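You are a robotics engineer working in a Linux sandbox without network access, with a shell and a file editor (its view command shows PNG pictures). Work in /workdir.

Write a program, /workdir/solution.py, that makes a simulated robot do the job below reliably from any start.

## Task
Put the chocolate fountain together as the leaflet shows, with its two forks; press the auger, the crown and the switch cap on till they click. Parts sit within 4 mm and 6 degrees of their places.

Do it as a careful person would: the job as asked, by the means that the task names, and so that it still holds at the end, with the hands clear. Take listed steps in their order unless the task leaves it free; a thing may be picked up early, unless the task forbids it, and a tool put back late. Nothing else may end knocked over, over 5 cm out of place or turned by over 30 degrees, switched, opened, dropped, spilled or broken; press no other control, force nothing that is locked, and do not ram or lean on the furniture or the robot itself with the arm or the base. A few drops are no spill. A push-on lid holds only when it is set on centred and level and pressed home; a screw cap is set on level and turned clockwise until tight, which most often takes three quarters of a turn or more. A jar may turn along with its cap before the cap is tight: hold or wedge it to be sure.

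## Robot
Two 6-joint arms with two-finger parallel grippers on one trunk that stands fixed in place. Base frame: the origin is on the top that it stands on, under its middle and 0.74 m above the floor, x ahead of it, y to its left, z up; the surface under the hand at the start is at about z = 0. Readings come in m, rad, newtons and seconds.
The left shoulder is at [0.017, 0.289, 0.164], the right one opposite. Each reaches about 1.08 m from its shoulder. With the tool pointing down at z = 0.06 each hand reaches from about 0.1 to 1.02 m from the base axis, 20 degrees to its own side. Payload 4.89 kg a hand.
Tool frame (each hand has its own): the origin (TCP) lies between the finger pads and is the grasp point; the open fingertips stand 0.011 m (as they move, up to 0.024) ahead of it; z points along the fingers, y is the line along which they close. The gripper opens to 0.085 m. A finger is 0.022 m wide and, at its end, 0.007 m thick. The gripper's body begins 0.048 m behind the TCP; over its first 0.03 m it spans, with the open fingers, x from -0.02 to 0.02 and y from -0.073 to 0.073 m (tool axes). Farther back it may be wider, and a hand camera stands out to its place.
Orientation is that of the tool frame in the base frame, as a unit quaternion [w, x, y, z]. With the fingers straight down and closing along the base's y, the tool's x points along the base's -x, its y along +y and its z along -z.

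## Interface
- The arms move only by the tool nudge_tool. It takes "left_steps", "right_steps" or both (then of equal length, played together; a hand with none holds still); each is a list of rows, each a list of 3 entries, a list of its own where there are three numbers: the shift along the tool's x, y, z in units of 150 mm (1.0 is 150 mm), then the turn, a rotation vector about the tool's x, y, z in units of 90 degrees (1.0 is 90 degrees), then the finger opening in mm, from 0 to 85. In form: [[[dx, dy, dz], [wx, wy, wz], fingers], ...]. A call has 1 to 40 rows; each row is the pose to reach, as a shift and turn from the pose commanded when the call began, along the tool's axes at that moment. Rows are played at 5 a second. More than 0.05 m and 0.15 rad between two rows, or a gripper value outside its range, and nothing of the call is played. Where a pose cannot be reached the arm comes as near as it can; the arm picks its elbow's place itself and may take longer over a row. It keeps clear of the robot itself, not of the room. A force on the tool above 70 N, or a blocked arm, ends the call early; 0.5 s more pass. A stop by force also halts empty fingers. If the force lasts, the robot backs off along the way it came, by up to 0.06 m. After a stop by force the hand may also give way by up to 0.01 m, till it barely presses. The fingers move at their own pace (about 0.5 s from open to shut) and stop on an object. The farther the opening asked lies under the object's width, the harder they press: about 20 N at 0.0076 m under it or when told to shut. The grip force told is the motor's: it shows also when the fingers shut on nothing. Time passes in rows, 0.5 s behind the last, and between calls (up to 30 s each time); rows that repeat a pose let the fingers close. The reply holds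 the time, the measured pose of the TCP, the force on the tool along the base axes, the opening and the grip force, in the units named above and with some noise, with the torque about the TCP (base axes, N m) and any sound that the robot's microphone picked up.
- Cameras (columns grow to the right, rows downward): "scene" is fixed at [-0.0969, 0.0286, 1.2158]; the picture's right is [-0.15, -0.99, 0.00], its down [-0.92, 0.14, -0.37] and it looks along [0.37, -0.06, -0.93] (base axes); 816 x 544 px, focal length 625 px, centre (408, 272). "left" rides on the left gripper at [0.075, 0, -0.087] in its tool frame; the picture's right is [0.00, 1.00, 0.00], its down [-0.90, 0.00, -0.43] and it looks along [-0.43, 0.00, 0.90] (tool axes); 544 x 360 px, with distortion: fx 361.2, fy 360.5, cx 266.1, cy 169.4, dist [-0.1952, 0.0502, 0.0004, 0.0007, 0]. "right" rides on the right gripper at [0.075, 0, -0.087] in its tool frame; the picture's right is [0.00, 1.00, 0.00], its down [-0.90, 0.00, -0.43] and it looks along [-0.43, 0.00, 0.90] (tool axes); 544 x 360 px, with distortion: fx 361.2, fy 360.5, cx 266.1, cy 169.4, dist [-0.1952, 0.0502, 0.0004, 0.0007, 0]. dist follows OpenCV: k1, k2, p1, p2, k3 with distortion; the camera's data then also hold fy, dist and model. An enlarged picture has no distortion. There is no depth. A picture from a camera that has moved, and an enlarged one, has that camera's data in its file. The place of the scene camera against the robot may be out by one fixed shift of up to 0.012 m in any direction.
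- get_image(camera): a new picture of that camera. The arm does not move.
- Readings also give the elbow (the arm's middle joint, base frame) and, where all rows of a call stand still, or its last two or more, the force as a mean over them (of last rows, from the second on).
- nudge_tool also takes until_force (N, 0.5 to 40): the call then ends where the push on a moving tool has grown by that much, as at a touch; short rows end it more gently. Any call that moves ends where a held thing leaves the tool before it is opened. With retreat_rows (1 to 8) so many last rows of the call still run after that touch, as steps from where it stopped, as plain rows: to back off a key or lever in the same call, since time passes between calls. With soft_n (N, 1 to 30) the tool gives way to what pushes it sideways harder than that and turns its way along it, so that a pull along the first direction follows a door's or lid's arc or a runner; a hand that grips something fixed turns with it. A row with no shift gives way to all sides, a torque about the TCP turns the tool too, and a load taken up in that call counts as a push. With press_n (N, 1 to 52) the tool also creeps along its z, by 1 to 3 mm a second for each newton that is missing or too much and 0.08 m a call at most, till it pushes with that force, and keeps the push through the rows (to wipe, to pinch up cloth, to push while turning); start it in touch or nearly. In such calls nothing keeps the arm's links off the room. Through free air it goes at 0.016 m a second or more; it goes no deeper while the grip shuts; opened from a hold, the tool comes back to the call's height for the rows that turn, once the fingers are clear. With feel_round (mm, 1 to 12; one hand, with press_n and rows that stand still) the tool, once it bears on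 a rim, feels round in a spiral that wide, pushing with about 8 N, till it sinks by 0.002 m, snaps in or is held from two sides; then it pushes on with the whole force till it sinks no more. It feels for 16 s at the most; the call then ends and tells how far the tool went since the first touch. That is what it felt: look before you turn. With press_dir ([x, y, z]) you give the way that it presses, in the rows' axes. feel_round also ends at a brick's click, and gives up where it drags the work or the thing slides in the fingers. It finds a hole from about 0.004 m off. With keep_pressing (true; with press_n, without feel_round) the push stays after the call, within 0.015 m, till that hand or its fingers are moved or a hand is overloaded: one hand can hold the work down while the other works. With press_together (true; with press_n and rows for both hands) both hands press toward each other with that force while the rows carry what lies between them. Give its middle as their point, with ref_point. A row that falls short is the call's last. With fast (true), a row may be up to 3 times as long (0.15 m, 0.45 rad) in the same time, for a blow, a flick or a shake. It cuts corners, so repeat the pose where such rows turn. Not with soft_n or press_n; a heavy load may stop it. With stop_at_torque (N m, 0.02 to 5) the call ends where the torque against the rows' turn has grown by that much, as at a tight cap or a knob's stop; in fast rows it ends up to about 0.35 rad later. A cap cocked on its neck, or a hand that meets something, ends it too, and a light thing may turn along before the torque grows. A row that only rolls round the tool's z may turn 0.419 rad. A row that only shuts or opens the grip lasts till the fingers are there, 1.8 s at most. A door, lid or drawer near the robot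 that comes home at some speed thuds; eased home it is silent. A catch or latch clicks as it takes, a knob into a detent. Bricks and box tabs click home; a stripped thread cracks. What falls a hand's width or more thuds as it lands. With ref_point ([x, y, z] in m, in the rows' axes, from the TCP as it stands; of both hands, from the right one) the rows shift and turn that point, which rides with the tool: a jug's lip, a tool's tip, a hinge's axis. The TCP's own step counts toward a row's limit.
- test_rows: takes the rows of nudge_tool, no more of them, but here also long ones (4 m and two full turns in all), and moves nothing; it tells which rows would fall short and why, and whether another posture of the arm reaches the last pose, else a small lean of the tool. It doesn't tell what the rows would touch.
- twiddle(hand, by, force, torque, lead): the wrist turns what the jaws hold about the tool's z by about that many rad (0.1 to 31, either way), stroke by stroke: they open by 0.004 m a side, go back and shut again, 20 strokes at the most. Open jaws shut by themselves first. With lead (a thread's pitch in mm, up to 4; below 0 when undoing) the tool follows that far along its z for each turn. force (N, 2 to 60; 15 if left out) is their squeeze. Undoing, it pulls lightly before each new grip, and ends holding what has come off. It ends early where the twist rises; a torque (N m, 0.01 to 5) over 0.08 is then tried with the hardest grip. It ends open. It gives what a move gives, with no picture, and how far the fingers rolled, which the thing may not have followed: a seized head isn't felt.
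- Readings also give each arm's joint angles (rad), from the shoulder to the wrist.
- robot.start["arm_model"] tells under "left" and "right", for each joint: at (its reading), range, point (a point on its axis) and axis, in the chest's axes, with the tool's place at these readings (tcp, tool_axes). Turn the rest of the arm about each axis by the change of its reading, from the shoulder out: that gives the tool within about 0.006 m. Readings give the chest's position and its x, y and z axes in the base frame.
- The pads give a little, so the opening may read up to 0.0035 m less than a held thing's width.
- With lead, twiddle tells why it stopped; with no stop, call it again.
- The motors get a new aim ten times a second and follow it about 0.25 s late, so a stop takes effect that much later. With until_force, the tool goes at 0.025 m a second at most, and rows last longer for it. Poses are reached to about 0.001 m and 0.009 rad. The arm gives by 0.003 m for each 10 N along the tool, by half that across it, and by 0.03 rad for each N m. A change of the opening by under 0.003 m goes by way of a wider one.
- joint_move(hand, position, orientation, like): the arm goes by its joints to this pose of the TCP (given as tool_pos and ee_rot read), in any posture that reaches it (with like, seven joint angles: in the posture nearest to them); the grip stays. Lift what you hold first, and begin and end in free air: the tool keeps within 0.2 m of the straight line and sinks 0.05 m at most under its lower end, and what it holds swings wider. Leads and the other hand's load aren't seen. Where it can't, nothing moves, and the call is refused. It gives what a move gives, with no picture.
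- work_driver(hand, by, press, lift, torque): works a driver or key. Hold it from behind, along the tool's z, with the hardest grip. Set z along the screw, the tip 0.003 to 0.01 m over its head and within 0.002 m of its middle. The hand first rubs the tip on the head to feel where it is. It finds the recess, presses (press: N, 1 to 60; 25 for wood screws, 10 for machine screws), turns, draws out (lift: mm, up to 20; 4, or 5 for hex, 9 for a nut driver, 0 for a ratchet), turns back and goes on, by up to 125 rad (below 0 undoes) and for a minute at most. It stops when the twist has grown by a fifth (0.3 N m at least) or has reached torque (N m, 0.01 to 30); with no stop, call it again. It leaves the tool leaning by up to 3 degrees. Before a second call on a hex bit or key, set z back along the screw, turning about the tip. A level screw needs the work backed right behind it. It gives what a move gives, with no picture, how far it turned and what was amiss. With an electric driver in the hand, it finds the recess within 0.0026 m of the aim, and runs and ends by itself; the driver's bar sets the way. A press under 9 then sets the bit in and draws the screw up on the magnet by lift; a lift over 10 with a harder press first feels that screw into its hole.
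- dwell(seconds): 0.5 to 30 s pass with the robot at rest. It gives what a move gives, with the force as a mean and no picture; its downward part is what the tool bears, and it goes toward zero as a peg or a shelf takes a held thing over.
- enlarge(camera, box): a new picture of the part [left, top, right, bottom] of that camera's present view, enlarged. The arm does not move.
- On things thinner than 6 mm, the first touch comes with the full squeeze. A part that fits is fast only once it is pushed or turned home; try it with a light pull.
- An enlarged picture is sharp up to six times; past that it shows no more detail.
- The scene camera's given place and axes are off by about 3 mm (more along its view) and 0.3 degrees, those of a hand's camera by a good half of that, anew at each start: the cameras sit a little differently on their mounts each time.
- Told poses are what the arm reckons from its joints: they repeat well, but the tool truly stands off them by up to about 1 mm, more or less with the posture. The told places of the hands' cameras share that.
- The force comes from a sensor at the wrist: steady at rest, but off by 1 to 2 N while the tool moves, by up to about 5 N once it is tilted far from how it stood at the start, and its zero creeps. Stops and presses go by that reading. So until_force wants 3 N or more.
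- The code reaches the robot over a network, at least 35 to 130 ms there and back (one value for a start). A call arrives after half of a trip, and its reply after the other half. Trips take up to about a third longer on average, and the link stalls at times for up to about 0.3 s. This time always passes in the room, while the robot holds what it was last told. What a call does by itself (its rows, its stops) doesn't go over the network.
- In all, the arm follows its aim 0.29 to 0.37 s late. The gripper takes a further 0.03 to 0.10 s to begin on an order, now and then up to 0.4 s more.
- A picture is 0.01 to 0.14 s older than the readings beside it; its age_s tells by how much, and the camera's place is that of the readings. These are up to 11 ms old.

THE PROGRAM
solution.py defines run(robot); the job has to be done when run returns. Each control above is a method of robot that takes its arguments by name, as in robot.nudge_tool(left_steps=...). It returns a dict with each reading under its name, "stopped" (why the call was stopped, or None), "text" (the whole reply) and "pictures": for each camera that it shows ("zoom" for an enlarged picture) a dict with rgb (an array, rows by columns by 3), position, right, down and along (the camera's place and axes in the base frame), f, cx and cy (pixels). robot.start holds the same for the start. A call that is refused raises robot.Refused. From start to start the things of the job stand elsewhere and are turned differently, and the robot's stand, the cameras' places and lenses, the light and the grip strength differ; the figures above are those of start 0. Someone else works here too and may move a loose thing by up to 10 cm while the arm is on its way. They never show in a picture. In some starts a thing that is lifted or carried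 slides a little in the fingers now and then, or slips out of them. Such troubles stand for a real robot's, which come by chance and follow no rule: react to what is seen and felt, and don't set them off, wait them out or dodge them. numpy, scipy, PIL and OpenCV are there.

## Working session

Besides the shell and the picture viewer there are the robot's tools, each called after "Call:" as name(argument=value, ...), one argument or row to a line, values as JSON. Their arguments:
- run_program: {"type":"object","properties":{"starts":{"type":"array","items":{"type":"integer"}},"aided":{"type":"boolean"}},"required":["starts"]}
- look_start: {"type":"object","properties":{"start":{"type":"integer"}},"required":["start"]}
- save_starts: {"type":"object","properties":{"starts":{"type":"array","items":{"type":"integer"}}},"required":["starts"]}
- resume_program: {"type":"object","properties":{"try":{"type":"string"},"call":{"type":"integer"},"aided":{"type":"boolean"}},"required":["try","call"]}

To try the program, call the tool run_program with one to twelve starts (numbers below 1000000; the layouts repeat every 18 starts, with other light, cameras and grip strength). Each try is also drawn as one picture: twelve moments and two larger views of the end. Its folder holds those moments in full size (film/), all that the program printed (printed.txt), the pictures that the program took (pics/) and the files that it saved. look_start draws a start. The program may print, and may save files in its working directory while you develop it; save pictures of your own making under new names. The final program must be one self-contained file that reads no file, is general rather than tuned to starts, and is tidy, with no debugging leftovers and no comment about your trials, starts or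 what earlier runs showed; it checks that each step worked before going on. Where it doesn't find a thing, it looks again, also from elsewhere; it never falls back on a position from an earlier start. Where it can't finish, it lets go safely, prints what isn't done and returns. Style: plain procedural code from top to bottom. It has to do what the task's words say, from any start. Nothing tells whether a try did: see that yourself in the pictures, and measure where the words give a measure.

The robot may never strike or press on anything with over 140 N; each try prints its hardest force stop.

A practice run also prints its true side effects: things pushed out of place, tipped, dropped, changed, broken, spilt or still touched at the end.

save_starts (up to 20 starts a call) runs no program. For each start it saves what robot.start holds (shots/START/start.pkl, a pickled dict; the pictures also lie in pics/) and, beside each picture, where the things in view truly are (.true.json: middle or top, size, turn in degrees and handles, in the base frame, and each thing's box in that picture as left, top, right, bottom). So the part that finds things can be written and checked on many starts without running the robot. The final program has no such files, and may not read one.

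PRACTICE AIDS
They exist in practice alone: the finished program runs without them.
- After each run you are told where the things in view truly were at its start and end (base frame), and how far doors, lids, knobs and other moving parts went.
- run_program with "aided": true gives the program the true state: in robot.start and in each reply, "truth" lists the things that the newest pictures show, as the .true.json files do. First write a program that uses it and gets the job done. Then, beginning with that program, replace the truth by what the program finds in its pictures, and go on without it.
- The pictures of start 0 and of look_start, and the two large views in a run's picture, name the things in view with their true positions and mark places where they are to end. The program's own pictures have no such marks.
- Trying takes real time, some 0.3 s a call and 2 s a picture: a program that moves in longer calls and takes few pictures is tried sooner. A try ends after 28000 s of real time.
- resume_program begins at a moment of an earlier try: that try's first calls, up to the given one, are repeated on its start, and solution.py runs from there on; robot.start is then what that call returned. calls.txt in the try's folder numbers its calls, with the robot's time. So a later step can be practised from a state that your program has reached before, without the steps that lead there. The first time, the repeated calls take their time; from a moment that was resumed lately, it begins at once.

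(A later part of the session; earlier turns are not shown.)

```bash
cd /workdir && cat src/40_vision.py
```

```text
# ---------------------------------------------------------------------------
# Pictures
# ---------------------------------------------------------------------------

MOUNT = {hand: np.zeros(6) for hand in SIDE}    # each camera's shift and turn off its told place
MOUNT_SLACK = np.array([1.5 * MM, 1.5 * MM, 2.5 * MM, 0.003, 0.003, 0.003])
WOOD = {}                                       # hand: the table's colour in its camera
BLANK = -1.0                                    # marks pixels that show a thing already known


def camera(view):
    error = MOUNT[view["hand"]]
    return view["position"] + error[:3] @ view["axes"] + BIAS[view["hand"]], turn(error[3:]).T @ view["axes"]


def project(view, points):
    """Columns, rows and depths."""
    eye, axes = camera(view)
    local = (points - eye.astype(points.dtype)) @ axes.T.astype(points.dtype)
    depth = np.maximum(local[..., 2], 0.01)
    x, y = np.clip(local[..., 0] / depth, -3, 3), np.clip(local[..., 1] / depth, -3, 3)
    if "dist" in view:
        k1, k2, p1, p2, k3 = map(float, view["dist"])
        square = x * x + y * y
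        gain = 1 + square * (k1 + square * (k2 + square * k3)) + 2 * (p1 * y + p2 * x)
        x, y = x * gain + p2 * square, y * gain + p1 * square
    return view["f"] * x + view["cx"], view.get("fy", view["f"]) * y + view["cy"], depth


def sample(image, columns, rows, blend=cv2.INTER_LINEAR):
    count = columns.size
    maps = np.zeros((2, -(-max(count, 1) // 1024) * 1024), np.float32)
    maps[:, :count] = columns.ravel(), rows.ravel()
    values = cv2.remap(image, *maps.reshape(2, -1, 1024), blend)
    return values.reshape(-1, *image.shape[2:])[:count].reshape(*columns.shape, *image.shape[2:])


def view_from(hand, picture):
    """A picture, with the depth at which the robot itself blocks each pixel."""
    view = dict(picture, hand=hand, axes=np.array([picture[key] for key in ("right", "down", "along")]), cache={})
    view["log"] = np.log(cv2.GaussianBlur(picture["rgb"].astype(np.float32), (0, 0), 0.7) + 10)
    pole = [(-0.232 * rise, 0, 0.11 + rise, 0.024) for rise in np.arange(0, 0.7, 0.025)]
    balls = [pole, [(x, 0, 0.103, 0.036) for x in np.linspace(-0.09, 0.045, 6)], [(0, 0, 0.03, 0.058)]]
    for side in SIDE:
        balls += [placed(hand_balls(round(NOW[side + "_opening"], 3))[:-2], tool_now(side))[0] + [0, 0, 0, 0.8 * MM],
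                  arm_balls(side, joints_now(side))[0] + [0, 0, 0, 0.008]]
    balls = np.concatenate(balls)
    columns, rows, depths = project(view, balls[:, :3])
    view["blocked"] = np.full(view["log"].shape[:2], 9.0, np.float32)
    for k in np.argsort(-depths):
        if depths[k] > balls[k, 3] + 0.02:
            cv2.circle(view["blocked"], (int(columns[k]), int(rows[k])), int(view["f"] * balls[k, 3] / depths[k]) + 1,
                       float(depths[k] - balls[k, 3]), -1)
    view["blocked"][[0, 1, -2, -1]] = view["blocked"][:, [0, 1, -2, -1]] = 0
    return view


def unexplained(views, things):
    """The pictures with these things blanked out."""
    blanked = []
    for view in views:
        blocked, (eye, axes) = cv2.erode(view["blocked"], np.ones((7, 7))), camera(view)
        for name, pose in things.items():
            for points in cover_points(name):
                points = pose[0] + points @ pose[1].T
                local = (points - eye) @ axes.T
                ahead = np.hypot(local[:, 0], local[:, 1]) < 1.6 * local[:, 2]
                if ahead.sum() > 2:
                    hull = cv2.convexHull(np.int32(np.stack(project(view, points[ahead])[:2], -1)))
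                    cv2.fillConvexPoly(blocked, hull, BLANK)
                    cv2.polylines(blocked, [hull], True, BLANK, 1 + int(0.005 * view["f"] / np.median(local[ahead, 2])))
        blanked.append(dict(view, blocked=blocked))
    return blanked


@lru_cache(None)
def cover_points(name):
    """Sets of points whose outlines cover a thing in a picture."""
    if name == "base":
        return [grid(np.linspace(-0.07, 0.07, 8), np.linspace(-0.13, 0.13, 12), 0.013)] + [
            part_balls(piece)[:, :3] + offset for piece, offset in PIECES[name]]
    if name == "leaflet":
        return [np.concatenate([grid(np.zeros(1), np.linspace(-1, 1, 15) * LEAFLET_HALF) + share * LEAFLET_SIDE
                                for share in np.linspace(0, 1, 12)])]
    if name.endswith("wall"):
        along = EYE[1] if name == "back wall" else EYE[0]
        return [np.array([(start + run) * along + rise * UP for run in (0, 0.05, 0.1) for rise in np.arange(0, 0.6, 0.04)])
                for start in np.arange(-1, 1, 0.1)]
    return [part_balls(name)[:, :3]] if name in PIECES else []


def in_sight(view, columns, rows, depths):
    return depths < sample(view["blocked"], columns, rows, cv2.INTER_NEAREST)


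def shades(pixels):
    """Redness, greenness and brightness."""
    red, green, blue = np.moveaxis(pixels, -1, 0)
    return np.stack([red - blue, green - (red + blue) / 2, green], -1)


def learn_wood(hand, views):
    pixels = shades(np.concatenate([view["log"][view["blocked"] > 1][::7] for view in views if view["hand"] == hand]))
    wood = (pixels[:, 0] > np.percentile(pixels[:, 0], 40)) & (abs(pixels[:, 1] - np.median(pixels[:, 1])) < 0.1)
    WOOD[hand] = np.median(pixels[wood], 0)


def colour_map(view, colour):
    """How much each pixel looks like this colour, from 0 to 1."""
    if colour not in view["cache"]:
        redness, greenness, brightness = np.moveaxis(shades(view["log"]) - WOOD[view["hand"]], -1, 0)
        plain = (0.15 - abs(greenness)) / 0.1
        contrast = cv2.blur(abs(brightness - cv2.blur(brightness, (9, 9))), (5, 5))
        evidence = {"wood": [(redness + 0.22) / 0.1],
                    "pale": [(-0.16 - redness) / 0.14, plain],
                    "shiny": [np.maximum((-0.16 - redness) / 0.14, (contrast - 0.1) / 0.08), plain],
                    "cream": [(-0.12 - redness) / 0.1, (brightness + 0.1) / 0.3, plain],
                    "white": [(-0.24 - redness) / 0.14, (brightness + 0.2) / 0.3, plain],
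                    "black": [(-0.22 - redness) / 0.14, (0.2 - brightness) / 0.4, plain],
                    "red": [(-0.14 - greenness) / 0.1],
                    "green": [(greenness - 0.1) / 0.1, (0.2 - redness) / 0.2],
                    "yellow": [(greenness - 0.12) / 0.1, (redness - 0.25) / 0.2]}[colour]
        view["cache"][colour] = np.clip(0.5 + np.min(evidence, 0), 0, 1).astype(np.float32)
    return view["cache"][colour]


def edge_map(view, blur):
    """The edges' directions as doubled angles, of length 1 at a strong edge; the blur is in pixels."""
    if blur not in view["cache"]:
        smooth = cv2.GaussianBlur(view["log"], (0, 0), 0.5 * blur)
        dx, dy = (cv2.Sobel(smooth, cv2.CV_32F, k, 1 - k) / 8 for k in (1, 0))
        xx, yy, xy = ((a * b).sum(-1) for a, b in ((dx, dx), (dy, dy), (dx, dy)))
        field = np.dstack([xx - yy, 2 * xy]) / (xx + yy + (0.1 / (1 + blur)) ** 2)[..., None]
        view["cache"][blur] = cv2.GaussianBlur(field, (0, 0), 0.5 * blur)
    return view["cache"][blur]


# ---------------------------------------------------------------------------
# Outlines, and fitting them to pictures
# ---------------------------------------------------------------------------

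COLOURS = {"cap": "black", "basin": "pale", "auger": "white", "tower": "shiny", "large tier": "cream",
           "middle tier": "cream", "small tier": "cream", "crown": "shiny", "green fork": "green",
           "yellow fork": "yellow", "motor": "red", "switch": "pale", "base": "red", "leaflet": "white",
           "board": "wood", "back wall": "pale", "side wall": "pale"}

# Things with straight edges: lines of corners along these, and points on their face.
LEAFLET_SIDE = np.array([LEAFLET_DEPTH, 0, LEAFLET_HEIGHT])
STRAIGHT = {
    "leaflet": ([[0.6 * LEAFLET_SIDE + [0, LEAFLET_HALF, 0], [0, LEAFLET_HALF, 0.002], [0, -LEAFLET_HALF, 0.002],
                  0.6 * LEAFLET_SIDE - [0, LEAFLET_HALF, 0]]],
                [[0.004, y, 0.008] for y in np.linspace(-0.2, 0.2, 12)]),
    "board": ([[[x, y, BOARD_TOP] for x, y in BOARD_HALF * [[1, 1], [1, -1], [-1, -1], [-1, 1], [1, 1]]]],
              [[0, 0.3, BOARD_TOP], [0, -0.3, BOARD_TOP]]),
    "back wall": ([[[0, -0.55, 0], [0, 0.55, 0]]], [[0, y, 0.025] for y in np.linspace(-0.55, 0.55, 12)]),
    "side wall": ([[[-0.25, 0, 0], [0.3, 0, 0]]], [[x, 0, 0.025] for x in np.linspace(-0.25, 0.3, 12)]),
}


def hidden_by(corners, points, eye):
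    """Whether a round body stands between points and the eye, all in its own frame."""
    ray = unit(eye - points)
    climb = np.where(abs(ray[:, 2:]) < 1e-5, 1e-5, ray[:, 2:])
    (r, z), (dr, dz) = corners[:, :2].T, (np.roll(corners, -1, 0) - corners)[:, :2].T
    slope = (ray[:, :2] / climb)[:, None]
    start, along = points[:, None, :2] + slope * (z - points[:, 2:])[..., None], slope * dz[:, None]
    a, b, c = (along ** 2).sum(-1) - dr ** 2, (start * along).sum(-1) - r * dr, (start ** 2).sum(-1) - r ** 2
    with np.errstate(invalid="ignore", divide="ignore"):
        shares = (-b + np.sqrt(b * b - a * c) * [[[1]], [[-1]]]) / a
        return ((shares >= 0) & (shares <= 1) & ((z + shares * dz - points[:, 2:]) / climb > 0.5 * MM)).any((0, 2))


def round_outline(piece, eye):
    """The rims and flanks of a round piece as seen from an eye in its frame: points, tangents and weights."""
    corners = PROFILES[piece]
    bearing, distance = np.arctan2(eye[1], eye[0]), max(np.hypot(*eye[:2]), 1e-6)
    found = []
    sides = (np.roll(corners, -1, 0) - corners)[:, :2]
    for (r, z, weight), (dr, dz), (dr_before, dz_before) in zip(corners, sides, np.roll(sides, 1, 0)):
        if weight:
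            angles = bearing + np.linspace(0, 2 * np.pi, 30 + int(r / MM), endpoint=False)
            x, y = np.cos(angles), np.sin(angles)
            out, up = x * eye[0] + y * eye[1] - r, eye[2] - z
            shows = (weight > 0) | ((out * dz - up * dr) * (out * dz_before - up * dr_before) < 0)
            found.append(np.c_[r * x, r * y, z + 0 * x, -y, x, 0 * x, abs(weight) * np.sqrt(r) * 12 / len(x) * shows][shows])
        if abs(dz) > 2 * MM and r > 0 and abs(r + (eye[2] - z) * dr / dz) < distance:
            length = np.hypot(dr, dz)
            count = 1 + int(length / 0.003)
            shares = (np.arange(count) + 0.5)[:, None] / count
            for angle in bearing + np.array([1, -1]) * np.arccos((r + (eye[2] - z) * dr / dz) / distance):
                spoke = np.array([np.cos(angle), np.sin(angle), 0])
                flank = dr * spoke + dz * UP
                found.append(np.c_[r * spoke + z * UP + shares * flank, np.tile(flank / length, (count, 1)),
                                   np.full(count, 10 * length / count)])
    found = np.concatenate(found)
    found[:, 6] *= np.linalg.norm(np.cross(found[:, 3:6], unit(eye - found[:, :3])), axis=1)
    return found[~hidden_by(corners, found[:, :3], eye)]


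def straight_outline(name):
    found = []
    for corners in np.array(STRAIGHT[name][0], float):
        for start, end in zip(corners, corners[1:]):
            points = np.linspace(start, end, int(np.linalg.norm(end - start) / 0.012))[1:-1]
            found.append(np.c_[points, np.tile(unit(end - start), (len(points), 1)), np.ones(len(points))])
    return np.concatenate(found)


def outline(name, pose, eye):
    local_eye = (eye - pose[0]) @ pose[1]
    found = np.concatenate([straight_outline(name)] if name in STRAIGHT else
                           [round_outline(piece, local_eye - offset) + np.r_[offset, 0, 0, 0, 0]
                            for piece, offset in PIECES[name]])
    return pose[0] + found[:, :3] @ pose[1].T, found[:, 3:6] @ pose[1].T, found[:, 6]


def unobstructed(points, eye, things):
    """Whether the lines of sight pass the things."""
    clear = np.ones(len(points), bool)
    for name, pose in things.items():
        local, local_eye = (points - pose[0]) @ pose[1], (eye - pose[0]) @ pose[1]
        for planes in BODIES.get(name, ()):
            here, there = (ends @ planes[:, :3].T - planes[:, 3] + 2.5 * MM for ends in (local, local_eye))
            shares = here / np.where(here == there, 1e-9, here - there)
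            clear &= np.where(here > there, shares, 0).max(1) >= np.where(here > there, 1, np.minimum(shares, 1)).min(1)
        for piece, offset in PIECES.get(name, ()):
            centre = offset + height(piece) / 2 * UP - local
            near = np.linalg.norm(np.cross(centre, unit(local_eye - local)), axis=1) < np.hypot(radius(piece), height(piece) / 2)
            if near.any():
                clear[near] &= ~hidden_by(PROFILES[piece], local[near] - offset, local_eye - offset)
    return clear


def evenly(rows, weights, count):
    marks = np.cumsum(weights)
    return rows[np.searchsorted(marks, (np.arange(count) + 0.5) / count * marks[-1])]


@lru_cache(None)
def templates(piece):
    """Edge points, their tangents and surface points, for eyes 0, 4, ... 180 degrees off the axis toward x."""
    corners = PROFILES[piece]
    skin = []
    for start, end in zip(corners[:, :2], np.roll(corners[:, :2], -1, 0)):
        count = 1 + int(np.linalg.norm(end - start) * (start[0] + end[0]) / 2 / radius(piece) * 1500)
        r, z = (start + RANDOM.uniform(0.15, 0.85, (count, 1)) * (end - start)).T
        angles = RANDOM.uniform(0, 2 * np.pi, count)
        dr, dz = unit(end - start)
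        skin.append(np.c_[r * np.cos(angles), r * np.sin(angles), z, dz * np.cos(angles), dz * np.sin(angles),
                          np.full(count, -dr)])
    skin = np.concatenate(skin)
    edges, faces = [], []
    for angle in np.radians(np.arange(0, 181, 4)):
        toward = np.array([np.sin(angle), 0, np.cos(angle)])
        eye = 0.35 * toward + height(piece) / 2 * UP
        found = round_outline(piece, eye)
        edges.append(evenly(found[:, :6], found[:, 6], 72))
        faces.append(evenly(skin[:, :3], abs(skin[:, 3:] @ toward) * ~hidden_by(corners, skin[:, :3], eye), 24))
    return np.float32(edges), np.float32(faces)


def posed_templates(name, poses, eye, every):
    """Edge points, tangents and surface points in the room, for a batch of poses."""
    places, axes = poses
    if name in STRAIGHT:
        edges, faces = straight_outline(name)[None, ::every], np.array(STRAIGHT[name][1])[None]
    else:
        z, toward = axes[..., 2], unit(eye - middle(name, poses))
        y = unit(np.cross(z, toward) + 1e-7)
        axes = np.stack([np.cross(y, z), y, z], -1)
        index = np.round(degrees_between(z, toward) / 4).astype(int)
        edges, faces = (table[:, ::every][index] for table in templates(PIECES[name][0][0]))
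    places, axes = np.float32(places[:, None]), np.float32(axes.transpose(0, 2, 1))
    return places + np.float32(edges[..., :3]) @ axes, np.float32(edges[..., 3:6]) @ axes, places + np.float32(faces) @ axes


def rate(name, poses, views, grain, every=1):
    """How well each pose agrees with the pictures' edges and colours, at a coarseness in metres."""
    if name == "base":
        pieces = PIECES[name] + [(part, (WORLD[part][0] - WORLD[name][0]) @ WORLD[name][1]) for part in MOUNTED[:2]]
        return sum(rate(piece, (poses[0] + poses[1] @ offset, poses[1]), views, grain, every)
                   for piece, offset in pieces) / len(pieces)
    sums = np.zeros((4, len(poses[0])))
    for view in views:
        columns, rows, depths = project(view, poses[0])
        margin = 9999 if name in STRAIGHT else view["f"] * 0.1 / depths
        high, wide = np.array(view["blocked"].shape) / 2
        near = np.flatnonzero((abs(columns - wide) < wide + margin) & (abs(rows - high) < high + margin))
        if not len(near):
            continue
        blur = float(2 ** np.clip(np.round(np.log2(grain * view["f"] / np.median(depths[near]))), 0, 4))
        for batch in np.array_split(near, 1 + len(near) // 4000):
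            points, tangents, faces = posed_templates(name, picked(poses, batch), camera(view)[0], every)
            at, ahead, on_face = project(view, points), project(view, points + tangents * MM), project(view, faces)
            du, dv = ahead[0] - at[0], ahead[1] - at[1]
            field, seen = sample(edge_map(view, blur), *at[:2]), in_sight(view, *at)
            agree = (field[..., 0] * (dv * dv - du * du) - field[..., 1] * 2 * du * dv) / (du * du + dv * dv + 1e-9)
            face_seen = in_sight(view, *on_face)
            tint = sample(colour_map(view, COLOURS[name]), *on_face[:2]) if name in COLOURS else 1
            counted = seen + 0.5 * (sample(view["blocked"], *at[:2], cv2.INTER_NEAREST) == BLANK)
            sums[:, batch] += (agree * seen).mean(1), counted.mean(1), (tint * face_seen).mean(1), face_seen.mean(1)
    return sums[0] / (sums[1] + 0.1 + 0.07 * len(views)) * (0.25 + 0.75 * sums[2] / (sums[3] + 0.01))


def slack(shift, lean=0.0, spin=0.0, axes=EYE):
    """How far a pose may be off, as columns of (shift, turn); the angles are in degrees."""
    sizes = np.r_[np.ones(3) * shift, np.radians(np.r_[np.ones(2) * lean, spin])]
    return np.kron(np.eye(2), axes) * sizes


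def nudged(pose, change, pivot):
    spin = turn(change[..., 3:])
    return pivot + change[..., :3] + spin @ (pose[0] - pivot), spin @ pose[1]


def pivot_of(name, pose):
    return middle(name, pose) if name in PIECES else pose[0]


def climb(name, pose, views, freedom, grains, pivot=None):
    """Random search round a pose, ever finer; gives the best pose and its rating."""
    pivot = pivot_of(name, pose) if pivot is None else pivot
    best, spread = np.zeros(6), np.eye(6)
    for grain in np.repeat(grains, 2):
        tries = best + np.r_[np.zeros((1, 6)), RANDOM.normal(size=(250, 6)) @ spread]
        ratings = rate(name, nudged(pose, tries @ freedom.T, pivot), views, grain)
        order = np.argsort(0.004 * (tries ** 2).sum(1) - ratings)[:25]
        best, spread = tries[order[:4]].mean(0), (tries[order] - tries[order].mean(0)).T
        spread = np.linalg.cholesky(spread @ spread.T / 25 + 1e-4 * np.eye(6)).T
    return nudged(pose, freedom @ best, pivot), ratings[order[0]]


def edges_across(name, pose, view, reach, things):
    """Looks across the outline; gives its points, normals and weights, and the offsets and strengths of edges."""
    eye = camera(view)[0]
    points, tangents, weights = outline(name, pose, eye)
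    keep = in_sight(view, *project(view, points))
    share = weights[keep].sum() / weights.sum()
    if share < 0.15:
        return None
    keep[keep] = unobstructed(points[keep], eye, things)
    if keep.sum() < 12:
        return None
    points, tangents, weights = points[keep], tangents[keep], weights[keep] / weights.sum()
    normals = unit(np.cross(tangents, points - eye))
    pixel = np.median(project(view, points)[2]) / view["f"]
    step = max(0.6 * pixel, 0.08 * MM)
    offsets = np.arange(-int(reach / step) - 6, int(reach / step) + 7) * step
    grid = (points[:, None, None] + offsets[:, None, None] * normals[:, None, None]
            + np.linspace(-1, 1, 5)[:, None] * min(3 * pixel, 1.2 * MM) * tangents[:, None, None])
    values = sample(view["log"], *project(view, grid)[:2]).mean(2)
    slopes = np.linalg.norm(values[:, 3:] - values[:, :-3], axis=-1)
    before, here, after = slopes[:, :-2], slopes[:, 1:-1], slopes[:, 2:]
    peaks = (here > before) & (here >= after)
    where = offsets[2:-3] + step * (0.5 + (after - before) / np.maximum(4 * here - 2 * before - 2 * after, 1e-9))
    return points, normals, weights, np.where(peaks, where, 1.0), peaks * here ** 2 / (here ** 2 + 0.07 ** 2), pixel


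def mount_gains(view, points, normals):
    """How far points seem to move along the normals for each unit of the camera mount's slack."""
    eye, axes = camera(view)
    return np.c_[normals @ axes.T, np.cross(points - eye, normals) @ axes.T] * -MOUNT_SLACK


def fit(name, pose, views, freedom, pivot=None, calibrate=None):
    """Least squares on the nearest edges; gives the pose and the share of the outline that lies on edges.

    Each picture may be a little off by itself.  With `calibrate` (a hand), that camera's mount is fitted as well."""
    pivot = pivot_of(name, pose) if pivot is None else pivot
    things = {**WORLD, **{held: compose(tool_now(hand), grip) for hand, (held, grip) in HELD.items()}}
    things = {other: things[other] for other in things
              if other not in (name, "table", "back wall", "side wall") and name not in dict(PIECES.get(other, ()))}
    sights = [pivot - camera(view)[0] for view in views]
    wobbles = [frame_along(unit(sight)) * [0.3 * MM * (len(views) > 1), 0.3 * MM * (len(views) > 1),
                                           0.1 * MM / radius(name) * np.linalg.norm(sight) * (not calibrate)]
               for sight in sights]
    solution, fitted, quality = np.zeros(12 + 3 * len(views)), pose, 0.0
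    if calibrate:
        solution[6:12] = MOUNT[calibrate] / MOUNT_SLACK
    for reach in (2 * MM, 1 * MM, 0.6 * MM):
        found = []
        for k, (view, wobble) in enumerate(zip(views, wobbles)):
            own = slice(12 + 3 * k, 15 + 3 * k)
            edges = edges_across(name, (fitted[0] + wobble @ solution[own], fitted[1]), view, reach, things)
            if edges:
                points, normals, *rest = edges
                gains = np.zeros((len(points), len(solution)))
                gains[:, :6] = np.c_[normals, np.cross(points - pivot, normals)] @ freedom
                gains[:, 6:12] = mount_gains(view, points, normals) * bool(calibrate)
                gains[:, own] = normals @ wobble
                found.append((gains, gains @ solution, *rest))
        if not found:
            return pose, 0.0
        for width in reach * np.array([0.6, 0.5, 0.4, 0.3, 0.3]):
            matrix, pull, matched = np.eye(len(solution)), np.zeros(len(solution)), np.zeros(2)
            for gains, before, weights, where, strengths, pixel in found:
                wanted = where + before[:, None]
                votes = strengths * np.exp(-0.5 * ((wanted - (gains @ solution)[:, None]) / np.hypot(width, pixel / 2)) ** 2)
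                trust = 40 * weights / (votes.sum(1) + 0.15) / ((0.25 * MM) ** 2 + pixel ** 2 / 4)
                matrix += gains.T @ (gains * (trust * votes.sum(1))[:, None])
                pull += gains.T @ (trust * (votes * wanted).sum(1))
                matched += weights @ votes.max(1), weights.sum()
            solution, quality = np.linalg.solve(matrix, pull), matched[0] / (matched[1] + 0.05)
        fitted = nudged(pose, freedom @ solution[:6], pivot)
        if calibrate:
            MOUNT[calibrate] = solution[6:12] * MOUNT_SLACK
    return fitted, quality
```

```bash
cd /workdir && cat src/50_find.py src/60_look.py
```

```text
# ---------------------------------------------------------------------------
# Finding things
# ---------------------------------------------------------------------------

# The parts in the order of search, with the rating from which an upright one is believed.
SURE = {"basin": 0.5, "large tier": 0.55, "middle tier": 0.55, "small tier": 0.55, "green fork": 0.3,
        "yellow fork": 0.3, "auger": 0.36, "tower": 0.36, "crown": 0.52, "cap": 0.45}
LEADS = {}      # name: rated poses where it may be


def axes_at(lean, count):
    bearings = np.arange(count) * 2 * np.pi / count
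    lean = np.radians(lean)
    return np.c_[np.sin(lean) * np.cos(bearings), np.sin(lean) * np.sin(bearings), np.full(count, np.cos(lean))]


@lru_cache(None)
def steady_leans(name):
    """The leans at which a part rests on level ground, in degrees."""
    corners = PROFILES[PIECES[name][0][0]][:, :2] / MM
    hull = cv2.convexHull(np.float32(np.r_[corners, corners * [-1, 1]]))[:, 0]
    sides = np.roll(hull, -1, 0) - hull
    side = max((side for side in sides if side[1] > 5), key=np.linalg.norm)
    return 0, round(np.degrees(np.arctan2(side[1], side[0]))), 180


def resting_ways(name):
    """The ways in which a part may stand or lie, as (lean in degrees, bearings to try), the upright ones first."""
    lying = steady_leans(name)[1]
    if height(name) > 0.1:
        return [(0, 1)], [(lying, 32)] + [(180, 1)] * (name == "tower")
    if radius(name) > 0.03:
        return [(0, 1), (13, 6)], [(30, 10), (lying, 10), (160, 6), (180, 1)]
    return [(0, 1)], [(30, 8), (55, 10), (lying, 14), (118, 12), (150, 8), (180, 1)]


def past_edge(points):
    """How far points are outside the board's edge; negative over the board."""
    return (abs((points - WORLD["board"][0]) @ WORLD["board"][1])[..., :2] - BOARD_HALF).max(-1)


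def likelihood(name, pose):
    """A weight on a pose's rating: things mostly stand upright, and lean oddly only at the board's edge."""
    odd = np.abs(lean_of(pose) - np.array(steady_leans(name))).min() > 8
    at_edge = abs(past_edge(middle(name, pose))) < half_size(name) + 0.01
    return 1.0 if lean_of(pose) < 8 else 0.93 if not odd else 0.85 if at_edge else 0.75


def resting_height(name, lean):
    """How high a part's middle is over what it rests on."""
    r, z = PROFILES[PIECES[name][0][0]][:, :2].T
    return np.max(r * np.sin(np.radians(lean)) - (z - height(name) / 2) * np.cos(np.radians(lean)))


def resting_poses(name, spots, axis):
    """Poses of a part with this axis that rests on the table or the board, its middle over the spots."""
    level = BOARD_TOP * (past_edge(spots) < 0) + resting_height(name, degrees_between(axis, UP))
    return (spots * [1, 1, 0] + level[:, None] * UP - axis * height(name) / 2,
            np.broadcast_to(frame_along(axis), (len(spots), 3, 3)))


def rested(name, pose):
    """The pose at the steady lean that it nearly has, and on the table or the board if it nearly touches."""
    axis, centre = pose[1][:, 2], middle(name, pose)
    for lean in steady_leans(name):
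        levels = resting_height(name, lean) + np.array([0, BOARD_TOP])
        level = levels[np.argmin(abs(centre[2] - levels))]
        if abs(degrees_between(axis, UP) - lean) < (3 if height(name) > 0.1 else 6) and abs(centre[2] - level) < 0.006:
            if "fork" not in name:
                axis = unit(axis * [1, 1, 0]) * np.sin(np.radians(lean)) + np.cos(np.radians(lean)) * UP
            return centre * [1, 1, 0] + level * UP - axis * height(name) / 2, frame_along(axis)
    sunk = gap_to({ground: WORLD[ground] for ground in ("table", "board")}, placed(part_balls(name), pose))[0]
    return pose[0] - np.clip(sunk + MM, -0.004, 0) * UP, pose[1]


def coloured(name, points, views, size):
    """Whether the pictures show the part's colour within some size of these points."""
    votes, looks = np.zeros((2, len(points)))
    for view in views:
        columns, rows, depths = project(view, points)
        seen = in_sight(view, columns, rows, depths)
        if seen.any():
            span = 1 + 2 * int(min(size * view["f"] / np.median(depths[seen]), 60))
            spread = cv2.dilate(cv2.blur(colour_map(view, COLOURS[name]), (3, 3)), np.ones((span, span), np.uint8))
            votes, looks = votes + seen * sample(spread, columns, rows), looks + seen
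    return votes > 0.55 * looks + 0.01


def wood_round(name, points, views):
    """Whether the pictures show bare wood all round a part with its middle at these points, from 0 to 1."""
    ring = np.float32(points[:, None] + axes_at(90, 12) * (half_size(name) + 0.022))
    votes, looks = np.full((2, len(points)), 0.5)
    for view in views:
        columns, rows, depths = project(view, ring)
        seen = in_sight(view, columns, rows, depths)
        votes, looks = votes + (seen * sample(colour_map(view, "wood"), columns, rows)).sum(1), looks + seen.sum(1)
    return np.minimum(votes / looks / 0.85, 1) ** 2


def best_apart(name, poses, ratings, count, per_place):
    """The best few poses that differ from one another, with no more than some at any one place."""
    chosen, centres = [], pivot_of(name, poses)
    for k in np.argsort(-ratings):
        apart = np.linalg.norm(centres[chosen] - centres[k], axis=1)
        turned = np.abs(poses[1][chosen] - poses[1][k]).max((1, 2))
        if np.all((apart > 0.012) | (turned > 0.5)) and np.sum(apart < 0.04) < per_place:
            chosen.append(k)
        if len(chosen) == count:
            break
    return [picked(poses, k) for k in chosen]


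def candidates(name, spots, ways, views):
    """Rated poses of a part whose middle is over one of the spots, the best first."""
    others = world_without(name, "table", "board", holder_of(name))
    tries, weights = [], []
    for lean, count in ways:
        centres = middle(name, resting_poses(name, spots, axes_at(lean, 1)[0]))
        centres = centres[coloured(name, centres, views, 0.5 * radius(name))]
        for other, pose in others.items():
            centres = centres[distance_to(other, pose, centres) > 0.004]
        on_wood = wood_round(name, centres, views)
        centres, on_wood = centres[on_wood > 0.5], on_wood[on_wood > 0.5]
        for axis in axes_at(lean, count):
            tries.append(resting_poses(name, centres, axis))
            weights.append(on_wood)
    poses, weights = joined(*tries), np.concatenate(weights)
    if len(weights) > 5000:
        better = np.argsort(-weights * rate(name, poses, views, 3 * MM, every=3))[:5000]
        poses, weights = picked(poses, better), weights[better]
    found = []
    for pose in best_apart(name, poses, weights * rate(name, poses, views, 3 * MM), 3 + 2 * len(ways), 1 + len(ways)):
        level = abs(pose[1][2, 2]) > 0.999
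        freedom = slack([3 * MM, 3 * MM, 1.5 * MM]) if level else slack(3 * MM, 3 if height(name) > 0.1 else 8, 4)
        pose, rating = climb(name, pose, views, freedom, [3 * MM, 1.5 * MM, 1 * MM])
        if gap_to(others, placed(part_balls(name), pose))[0] > -0.006:
            found.append((rating * likelihood(name, pose) * wood_round(name, middle(name, pose)[None], views)[0], pose))
    return sorted(found, key=lambda entry: -entry[0])


def find_flat(name, spots, yaws, views):
    """Finds a thing that can only be shifted and turned on the level."""
    poses = np.repeat(spots, len(yaws), 0), np.tile(yawed(yaws), (len(spots), 1, 1))
    tries = best_apart(name, poses, rate(name, poses, views, 6 * MM, every=2), 4, 4)
    return max((climb(name, pose, views, slack([5 * MM, 5 * MM, 0], spin=1.5), [3 * MM, 1.5 * MM]) for pose in tries),
               key=lambda entry: entry[1])


def find_board(views):
    """The board is the oblong of redder wood under the base."""
    spots = near_spots(WORLD["base"][0], 0.05, 0.002)
    axes = WORLD["base"][1]
    edges = straight_outline("board")
    points, outward = edges[:, :3] @ axes.T, np.cross(UP, edges[:, 3:6]) @ axes.T
    steps, looks = np.zeros((2, len(spots)))
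    for view in views:
        hue = np.where(colour_map(view, "wood") > 0.5, view["log"] @ np.float32([-0.7, 1, -0.3]), np.nan)
        for span in (0.003, 0.007):
            inner, outer = (project(view, np.float32(spots[:, None] + points + side * span * outward)) for side in (-1, 1))
            step = sample(hue, *outer[:2]) - sample(hue, *inner[:2])
            seen = in_sight(view, *inner) & in_sight(view, *outer) & np.isfinite(step)
            steps, looks = steps + np.where(seen, np.clip(step, -0.05, 0.05), 0).sum(1), looks + seen.sum(1)
    return spots[np.argmax(steps / (looks + 1))], axes


def find_room(views):
    """Finds the base, the leaflet, the two walls and the board."""
    spots = grid(np.arange(0.1, 0.6, 0.006), np.arange(-0.35, 0.35, 0.006), BOARD_TOP)
    spots = spots[coloured("motor", spots + 0.058 * UP, views, 0.02)]
    if not len(spots):
        return False
    hub = find_flat("motor", spots, np.zeros(1), views)[0][0]
    WORLD["base"], rating = find_flat("base", hub[None], np.arange(0, 360, 2.0), views)
    spots = grid(np.arange(0.1, 0.35, 0.008), np.arange(-0.25, 0.25, 0.016)) + hub * [1, 1, 0]
    WORLD["leaflet"] = find_flat("leaflet", spots, np.arange(-8, 9, 2.0), views)[0]
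    views = unexplained(views, {name: WORLD[name] for name in ("base", "leaflet")})
    for name, spots in (("back wall", grid(WORLD["leaflet"][0][0] + np.arange(0.16, 0.35, 0.004), hub[1:2])),
                        ("side wall", grid(hub[:1], np.arange(0.48, 0.85, 0.004)))):
        WORLD[name] = find_flat(name, spots, np.arange(-4, 5, 2.0), views)[0]
    WORLD["board"] = find_board(views)
    return rating > 0.2


def search(name, views, ways, spots=None):
    """Rated poses of a part in what the known things leave of the pictures."""
    spots = grid(np.arange(-0.1, 0.8, 0.005), np.arange(-0.7, 0.72, 0.005)) if spots is None else spots
    return candidates(name, spots, ways, unexplained(views, world_without(name, holder_of(name))))


def note(name, pose):
    """Records where a part rests; a fork that stands does so in its holder."""
    WORLD[name] = rested(name, pose)
    if "fork" in name and lean_of(pose) < 8 and distance_to("base", WORLD["base"], pose[0]) > 0.012:
        WORLD[holder_of(name)] = middle(name, pose) * [1, 1, 0] + BOARD_TOP * UP, EYE


def find_parts(names, views):
    """Finds the parts that stand upright, then those that don't."""
    for name in names:
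        WORLD.pop(name, None)
    for name in names:
        LEADS[name] = search(name, views, resting_ways(name)[0])
        if LEADS[name] and LEADS[name][0][0] > SURE[name]:
            note(name, LEADS[name][0][1])
    for name in names:
        if name not in WORLD:
            LEADS[name] = search(name, views, sum(resting_ways(name), []))
            if LEADS[name]:
                note(name, LEADS[name][0][1])


# ---------------------------------------------------------------------------
# Looking
# ---------------------------------------------------------------------------

LENS = {}       # hand: its camera's focal lengths, centre and distortion
CALIBRATED = []

# Where the left camera stands, what it looks at and its heading; the right one mirrors that.
SURVEY = [((0.36, 0.08, 0.54), (0.50, 0.08, 0), 0), ((0.36, 0.34, 0.54), (0.50, 0.42, 0), 0),
          ((0.30, 0.28, 0.54), (0.22, 0.36, 0), -20), ((0.24, 0.08, 0.54), (0.14, 0.12, 0), -30)]


def aimed(eyes, target, headings):
    """Tool poses that point the hand's camera at a target."""
    along = unit(target - eyes)
    right = unit(np.cross(yawed(headings)[..., 0], along))
    axes = np.stack([right, np.cross(along, right), along], -1) @ CAMERA_AXES
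    return eyes - axes @ CAMERA_AT, axes


def whole_view(robot, hand):
    return view_from(hand, robot.get_image(camera=hand)["pictures"][hand])


def extent(name, pose):
    """Points that span a thing."""
    return pose[0] + np.concatenate([part_balls(piece)[:, :3] + offset for piece, offset in PIECES[name]]) @ pose[1].T


def close_up(robot, hand, points, margin):
    """An enlarged picture of some points and a margin round them."""
    place, axes = tool_now(hand)
    columns, rows, depths = project(dict(LENS[hand], hand=hand, position=place - BIAS[hand] + axes @ CAMERA_AT,
                                         axes=CAMERA_AXES @ axes.T), points)
    pixels, size = np.c_[columns, rows], np.array([544, 360])
    low, high = np.clip(pixels.min(0), 0, size), np.clip(pixels.max(0), 0, size)
    half = np.clip((high - low) / 2 + margin * LENS[hand]["f"] / np.median(depths), [45, 30], size / 2)
    centre = np.clip((low + high) / 2, half, size - half)
    frame = np.r_[centre - half, centre + half].round().astype(int).tolist()
    return view_from(hand, robot.enlarge(camera=hand, box=frame)["pictures"]["zoom"])


def effort(hand, joints):
    """How far the arm has to turn to get to these joint angles."""
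    return np.abs(joints - joints_now(hand)) @ [1.0, 1.0, 1.0, 0.6, 0.6, 0.35]


def viewpoints(hand, target, size, distance, things):
    """Joint angles that give the camera a clear view of a point, and the directions from there to the camera."""
    directions = np.concatenate([axes_at(lean, count) for lean, count in ((0, 1), (12, 6), (24, 12), (36, 12))])
    ring = target + axes_at(80, 6) * size
    directions = directions[[unobstructed(ring, target + distance * way, things).mean() > 0.8 for way in directions]]
    headings = np.tile(np.arange(0, 360, 30), len(directions))
    directions = np.repeat(directions, 12, 0)
    joints = solve_joints(hand, aimed(target + distance * directions, target, headings))
    solved = np.isfinite(joints).all(1)
    joints, directions = joints[solved], directions[solved]
    if not len(joints):
        return joints, directions
    links = np.concatenate([arm_balls(hand, joints),
                            np.repeat(arm_balls(OTHER[hand], joints_now(OTHER[hand]))[:, :6], len(joints), 0)], 1)
    along = np.clip(np.sum((links[..., :3] - target) * directions[:, None], -1), 0, distance - 0.08)
    aside = np.linalg.norm(links[..., :3] - target - along[..., None] * directions[:, None], axis=-1) - links[..., 3]
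    good = ((aside - size * (1 - along / distance)).min(1) > 0) & (arm_gap(hand, joints) > 0.03)
    good &= gap_to(WORLD, placed(hand_balls(WIDE_OPEN), tool_poses(hand, joints))) > 0.03
    return joints[good], directions[good]


def stations(robot, hands, name, count, distance, rolling=0.0):
    """Takes a camera to several places round a thing and gives its hand at each; the second hand stands in."""
    target = middle(name, WORLD[name])
    things = world_without(name, "table", "board", holder_of(name), *(MOUNTED if name == "base" else []))
    for hand in hands:
        options = [viewpoints(hand, target, radius(name), reach, things) for reach in (distance, distance + 0.07)]
        joints, directions = (np.concatenate(column) for column in zip(*options))
        if count == 0 or not len(joints):
            continue
        park(robot, OTHER[hand])
        ASKED[hand] = WIDE_OPEN
        merits = -0.5 * (np.arange(len(joints)) >= len(options[0][0])) - abs(degrees_between(directions, UP) - 24) / 40
        places, axes = tool_poses(hand, joints)
        merits -= 40 * np.maximum(OVER_ALL + 0.01 - places[:, 2], 0)
        sideways = axes[..., 1]
        for _ in range(count + 4):
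            best = np.argmax(merits - 0.5 * effort(hand, joints))
            if count > 0 and merits[best] > -50 and travel(robot, hand, joints[best]):
                merits += np.minimum(degrees_between(directions, directions[best]), 40) / 12
                merits += rolling * np.minimum(degrees_between(sideways, sideways[best]), 100) / 100
                count -= 1
                yield hand
            merits[np.abs(joints - joints[best]).max(1) < 0.3] = -99


def park(robot, hand):
    """Folds an arm out of the way, unless it is already."""
    places = parking_places(hand)
    if effort(hand, places).min() > 0.1:
        any(travel(robot, hand, place) for place in places[:4])


def survey(robot, shift=NOWHERE):
    """Pictures of the whole table, from both hands."""
    views = []
    for hand in SIDE:
        if hand not in HELD:
            mirror = np.array([1, -SIDE[hand], 1])
            set_fingers(robot, hand, WIDE_OPEN)
            for eye, target, heading in SURVEY:
                joints = solve_joints(hand, aimed((eye + shift) * mirror, target * mirror, heading * mirror[1]))[0]
                if np.isfinite(joints).all():
                    travel(robot, hand, joints)
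                views.append(whole_view(robot, hand))
            park(robot, hand)
    return views


def fit_mount(hand, views):
    """Fits a camera's mount to its views of the base; gives the base's pose and the fit's quality."""
    base, freedom = WORLD["base"], slack([4 * MM, 4 * MM, 1 * MM], spin=1)
    gains, misses = [], []
    for view in views:
        seen = climb("base", base, [view], slack(4 * MM, spin=0.7), [3 * MM, 1.5 * MM, 0.7 * MM])[0]
        seen, quality = fit("base", seen, [view], slack(1.5 * MM, spin=0.4))
        points = np.repeat([SWITCH_AT + 0.013 * UP, 0.07 * UP, -SWITCH_AT + 0.06 * UP], 2, 0)
        points, moved = base[0] + points @ base[1].T, seen[0] + points @ seen[1].T
        normals = unit(np.cross(np.tile(view["axes"][:2], (3, 1)), points - camera(view)[0]))
        weight = quality ** 2 / (0.2 * MM)
        gains.append(weight * np.c_[np.c_[normals, np.cross(points - base[0], normals)] @ freedom,
                                    mount_gains(view, points, normals)])
        misses.append(weight * np.sum((moved - points) * normals, 1))
    gains, misses = np.concatenate(gains), np.concatenate(misses)
    solution = np.linalg.solve(gains.T @ gains + np.eye(12), gains.T @ misses)
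    MOUNT[hand] = solution[6:] * MOUNT_SLACK
    return fit("base", nudged(base, freedom @ solution[:6], base[0]), views, freedom, base[0], calibrate=hand)


def calibrate(robot, hand):
    """Measures the camera's mount, and makes this arm agree with the other on where the base is."""
    views = [close_up(robot, hand, extent("base", WORLD["base"]), 0.01)
             for _ in stations(robot, [hand], "base", 5, 0.26, rolling=2.5)]
    base, quality = fit_mount(hand, views) if len(views) > 2 else (None, 0.0)
    if quality < 0.3:
        MOUNT[hand] = np.zeros(6)
        return
    if not CALIBRATED:
        WORLD["base"] = base[0] * [1, 1, 0] + BOARD_TOP * UP, base[1]
    BIAS[hand] = WORLD["base"][0] - base[0]
    CALIBRATED.append(hand)


def refine(name, pose, views, shift):
    """The best fit near a pose, with its rating and the share of its outline that lies on edges."""
    lean = 2.5 if height(name) > 0.1 else 7
    for freedom in (slack(shift, lean, 0, pose[1]), slack(1.5 * MM, lean / 2, 0, pose[1])):
        pose, rating = climb(name, pose, views, freedom, [2 * MM, 1 * MM, 0.5 * MM])
    pose, quality = fit(name, pose, views, slack(1.5 * MM, lean / 2, 0, pose[1]))
    return (pose[0], frame_along(pose[1][:, 2])), rate(name, picked(pose, None), views, 0.7 * MM)[0], quality


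def flipped(name, pose):
    """The pose end for end, tipped so that the part rests as it would."""
    axis = pose[1][:, 2] * [-1, -1, 1]
    return middle(name, pose) - axis * height(name) / 2, frame_along(axis)


def identify(name, views):
    """The pose that explains close pictures of a part best, with its rating and quality."""
    def worth(entry):
        return (entry[1] + entry[2]) * likelihood(name, entry[0])

    found = search(name, views, sum(resting_ways(name), []), near_spots(middle(name, WORLD[name]), 0.018, 0.003))
    fits = [refine(name, pose, views, 2.5 * MM) for pose in [WORLD[name]] + [pose for _, pose in found[:4]]]
    best = max(fits, key=worth)
    if lean_of(best[0]) > 60:
        best = max(best, refine(name, flipped(name, best[0]), views, 4 * MM), key=worth)
    return best


def examine(robot, hands, name):
    """Looks closely where a part is thought to be, twice as long if it doesn't stand; tells whether it is there."""
    places, views = stations(robot, hands, name, 4, 0.26), []
    for _ in range(2):
        views += [close_up(robot, hand, extent(name, WORLD[name]), 0.018) for hand in islice(places, 2)]
        if not views:
            return False
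        pose, rating, quality = identify(name, views)
        if rating < 0.5 * SURE[name] or quality < 0.3:
            return False
        note(name, pose)
        if lean_of(pose) < 20:
            break
    return True


def look_round(robot, hands, name):
    """Looks for a part in the wider neighbourhood of where it was."""
    spots = near_spots(middle(name, WORLD[name]), 0.2, 0.005)
    views = [whole_view(robot, hand) for hand in stations(robot, hands, name, 3, 0.38)]
    LEADS[name] = search(name, views, sum(resting_ways(name), []), spots) if views else []


def loose_parts():
    return [name for name in SURE if name not in MOUNTED and name not in dict(HELD.values())]


def move_base(pose):
    """Records a new pose of the base, with all that is mounted on it."""
    change = compose(pose, invert(WORLD["base"]))
    WORLD.update({name: compose(change, WORLD[name]) for name in ["base"] + MOUNTED})


def find_base_again(robot):
    """Measures where the base is now."""
    views = [whole_view(robot, hand) for hand in stations(robot, SIDE, "base", 3, 0.38)]
    old = WORLD["base"]
    yaws = np.degrees(np.arctan2(old[1][1, 0], old[1][0, 0])) + np.arange(-30, 31, 3.0)
    if views:
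        move_base(find_flat("base", near_spots(old[0], 0.11, 0.005) + BOARD_TOP * UP, yaws, views)[0])
        new, quality = fit("base", WORLD["base"], views, slack([2 * MM, 2 * MM, 0], spin=0.5))
        move_base(new if quality > 0.25 else old)
```

```bash
cd /workdir && cat src/*.py > tmp/final.py && awk 'length>120 {print FILENAME": "FNR": "length}' src/*.py; python3 -m pyflakes tmp/final.py 2>&1 | head; python3 - <<'E'
import ast,re,collections
src=open('/workdir/tmp/final.py').read()
t=ast.parse(src)
names=[]
for n in t.body:
    if isinstance(n,ast.FunctionDef): names.append(n.name)
    elif isinstance(n,ast.Assign):
        for tg in n.targets:
            for x in ast.walk(tg):
                if isinstance(x,ast.Name): names.append(x.id)
for n in names:
    c=len(re.findall(r'\b'+n+r'\b',src))
    if c<2: print('unused',n)
print([n for n,c in collections.Counter(names).items() if c>1])
# unused locals / args
for f in t.body:
    if isinstance(f,ast.FunctionDef):
        st={x.id for x in ast.walk(f) if isinstance(x,ast.Name) and isinstance(x.ctx,ast.Store)}|{a.arg for a in f.args.args}
        ld={x.id for x in ast.walk(f) if isinstance(x,ast.Name) and isinstance(x.ctx,ast.Load)}
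        u=st-ld-{'_'}
        if u: print(f.name,u)
        sh=st&set(names)
        if sh: print('shadow',f.name,sh)
E
cat dev/mk.sh; cat dev/hook.py | head -120
```

```text
src/20_robot.py: 202: 122
src/30_motion.py: 111: 121
src/30_motion.py: 117: 132
src/30_motion.py: 118: 124
src/40_vision.py: 87: 123
src/40_vision.py: 185: 125
src/40_vision.py: 228: 129
src/40_vision.py: 274: 124
src/40_vision.py: 398: 125
src/50_find.py: 159: 123
src/70_grasp.py: 18: 137
src/70_grasp.py: 88: 124
src/70_grasp.py: 119: 123
src/70_grasp.py: 120: 125
src/70_grasp.py: 122: 125
src/80_plan.py: 65: 126
python3.13: No module named pyflakes
['PIECES']
shadow cover_points {'run'}
shadow hidden_by {'climb'}
shadow edges_across {'grid'}
shadow fit {'calibrate'}
refine {'rating'}
#!/bin/bash
cd /workdir; cat src/*.py dev/hook.py "$@" > solution.py; python3 -m py_compile solution.py && rm -rf __pycache__


# ===== development tracing (not part of the final program) =====
import time as _time, pickle as _pickle, re as _re, traceback as _tb
np.set_printoptions(precision=1, suppress=True, linewidth=220)
_N = [0]; _D = [0]; _CALLS = [0]
_F = open('log.txt', 'w')
def _log(*a): print('%4d %4.0f' % (_CALLS[0], NOW.get('time_s', 0)) + ' ' * _D[0], *a, flush=True, file=_F)
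def _p(pose): return '%s t%.1f' % ((np.array(pose[0]) * 1000).round(1), degrees_between(pose[1][:, 2], UP))
def _slim(v): return {k: v[k] for k in v if k not in ('cache', 'log', 'blocked')} | {'blocked': v['blocked'].astype(np.float16)}
def _state():
    return dict(WORLD=dict(WORLD), HELD=dict(HELD), NOW={k: v for k, v in NOW.items() if k != 'pictures'}, ASKED=dict(ASKED), BIAS={k: v.copy() for k, v in BIAS.items()},
                MOUNT={k: v.copy() for k, v in MOUNT.items()}, WOOD=dict(WOOD), ARM_FOOT=dict(ARM_FOOT), LENS=dict(LENS))
_state0 = _state
def _state(): return dict(_state0(), LEADS=dict(LEADS), MOUNTED=list(MOUNTED), SHUNNED=list(SHUNNED))
_VIEWS = []
def _dump(tag, **data):
    _N[0] += 1
    with open('d%03d_%s.pkl' % (_N[0], tag.replace(' ', '_')), 'wb') as f: _pickle.dump(dict(state=data.pop('state', None) or _state(), **data), f)
    return _N[0]
def _wrap(fname, show, dump=False):
    inner = globals()[fname]
    def outer(*a, **k):
        n0 = len(_VIEWS); t = _time.process_time(); before = _state() if dump else None
        _D[0] += 1
        try: r = inner(*a, **k)
        finally: _D[0] -= 1
        try:
            text = show(r, *a, **k)
            if text is not None:
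                tag = ''
                if dump:
                    names = [x for x in a if isinstance(x, str)]
                    tag = '#%d' % _dump(fname + '_' + '_'.join(names), before=before, views=[_slim(v) for v in (_VIEWS[n0:] or [x for x in a if isinstance(x, dict) and 'rgb' in x])], args=names)
                dt = _time.process_time() - t
                _log(fname, tag, text, '(%.0fs)' % dt if dt > 3 else '')
        except Exception: _tb.print_exc()
        return r
    globals()[fname] = outer
_view_from = view_from
def view_from(hand, picture):
    v = _view_from(hand, picture); _VIEWS.append(_slim(v)); return v
_Q = []
_fit = fit
def fit(name, pose, *a, **k):
    r = _fit(name, pose, *a, **k); _Q.append('%s q%.2f d%s' % (name, r[1], ((r[0][0] - pose[0]) * 1000).round(1))); return r
def _qs(n):
    return ' | '.join(_Q[-n:])
def _grip(hand):
    p, A = HELD[hand][1]; return 'grip %s ty%.1f tx%.1f' % ((p * 1000).round(1), np.degrees(np.arctan2(A[0, 2], -A[2, 2])), np.degrees(np.arcsin(A[1, 2])))
_R = []
_refine = refine
def refine(*a):
    r = _refine(*a); _R.append('r%.2f q%.2f t%.0f' % (r[1], r[2], degrees_between(r[0][1][:, 2], UP))); return r
def _rs():
    s = ', '.join(_R); _R.clear(); return s
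_wrap('survey', lambda r, *a, **k: '', True)
_wrap('find_parts', lambda r, names, *a: '; '.join('%s %s t%.0f %.2f' % (n, (middle(n, WORLD[n]) * 1000).round().astype(int).tolist(), lean_of(WORLD[n]), LEADS[n][0][0]) for n in names if n in WORLD))
_wrap('calibrate', lambda r, robot, hand: '%s mount %s bias %s base %s %s' % (hand, MOUNT[hand] * 1000, BIAS[hand] * 1000, _p(WORLD['base']), _qs(1)), True)
_wrap('examine', lambda r, robot, hands, name: '%s %s %s mid %s: %s' % (hands[0], name, r, _p((middle(name, WORLD[name]), WORLD[name][1])), _rs()), True)
_wrap('look_round', lambda r, robot, hands, name: '%s %s' % (name, ['%.2f %s' % (a, _p((middle(name, p), p[1]))) for a, p in LEADS[name][:4]]), True)
_wrap('find_base_again', lambda r, robot: '%s %s' % (_p(WORLD['base']), _qs(1)), True)
def _tilt(plan): A = plan['tool'][1]; return np.degrees(np.arctan2(A[2, 0], -A[2, 2]))
_wrap('next_plan', lambda r, name: '%s: %s' % (name, r and '%s %s %.1f tilt %.0f goal %s' % (r['name'], r['hand'], r['merit'], _tilt(r), r['goal'] and _p(r['goal']))), True)
_wrap('take', lambda r, robot, plan: '%s %s open %.1f/%.1f F%.0f %s' % (plan['name'], r, NOW[plan['hand'] + '_opening'] * 1000, plan['width'] * 1000, NOW[plan['hand'] + '_grasp_force'], _qs(3)), True)
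_wrap('check_grip', lambda r, hand, view, standing=False: '%s %s %s' % (r, _grip(hand), _qs(2 if standing else 3)), True)
_wrap('carry', lambda r, *a: None if r else 'FAILED', True)
_wrap('travel', lambda r, robot, hand, *a, **k: None if r else 'FAILED %s %s' % (hand, NOW['stopped']))
_wrap('seat_seen', lambda r, name, view: 'seat %s off %s %s' % (_p(r), ((r[0] - seat_of(name)[0]) * 1000).round(1), _qs(2)), True)
_wrap('bear_down', lambda r, robot, hand, goal, force: '%dN left %.1f at %s F %s %s %s' % (force, r * 1000, ((tool_now(hand)[0] - goal[0]) * 1000).round(1)[:2], np.array(NOW[hand + '_force']), 'stop' if NOW['stopped'] else 'NOSTOP', HEARD))
_wrap('felt', lambda r, robot, hand: None)
_wrap('poke_round', lambda r, robot, hand, goal, left, free: 'from %.1f to %.1f by %s free %s' % (left * 1000, r[1] * 1000, r[0] and ((r[0][0] - goal[0]) * 1000).round(1), free))
_wrap('insert', lambda r, robot, hand, seat: '%s off %s' % (r, ((held_pose(hand)[0] - seat[0]) * 1000).round(1) if hand in HELD else None))
_wrap('set_down', lambda r, robot, hand, goal: '%s %s' % (r, _p(goal)))
_wrap('empty_hand', lambda r, robot, hand: 'EMPTY %s' % hand)
_wrap('press_home', lambda r, robot, name: 'PRESS %s %s' % (name, r))
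_wrap('seen_seated', lambda r, robot, hand, name: '%s %s %s' % (name, r, _qs(1)), True)
_wrap('put_on', lambda r, robot, name: '===== %s %s' % (name, r))
_KEYS = _re.compile(r'^(time_s|left|right|chest)')
class _Robot:
    def __init__(self, robot): self._r = robot; self.start = robot.start; self.Refused = robot.Refused
    def __getattr__(self, name):
        def call(**k):
            try: r = getattr(self._r, name)(**k)
            except self._r.Refused as e:
                _log('REFUSED', name, e); raise
            _CALLS[0] += 1
            if name == 'test_rows' and 'fall short' in r['text']: _log('test_rows', r['text'][:200].replace('\n', ' '))
            if name in ('nudge_tool', 'dwell'):
                extra = ' / '.join(l for l in r['text'].split('\n') if l.strip() and not _KEYS.match(l))
                opts = {a: b for a, b in k.items() if 'steps' not in a and a != 'press_dir'}
                if (extra or r['stopped']) and not (k.get('until_force') in (4, 10, 20) and 'changed by as much' in extra and 'thud' not in extra):
                    h = 'left' if 'left_steps' in k else 'right'
                    _log('>', opts, (np.array(r[h + '_tool_pos']) * 1000).round(1), 'F', np.array(r[h + '_force']), 'o%.1f' % (r[h + '_opening'] * 1000), extra[:330])
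            return r
        return call
_run = run
def run(robot):
    try: _run(_Robot(robot))
    except Exception:
        _log(_tb.format_exc()); raise
    _log('cpu %.0f s' % _time.process_time())
```

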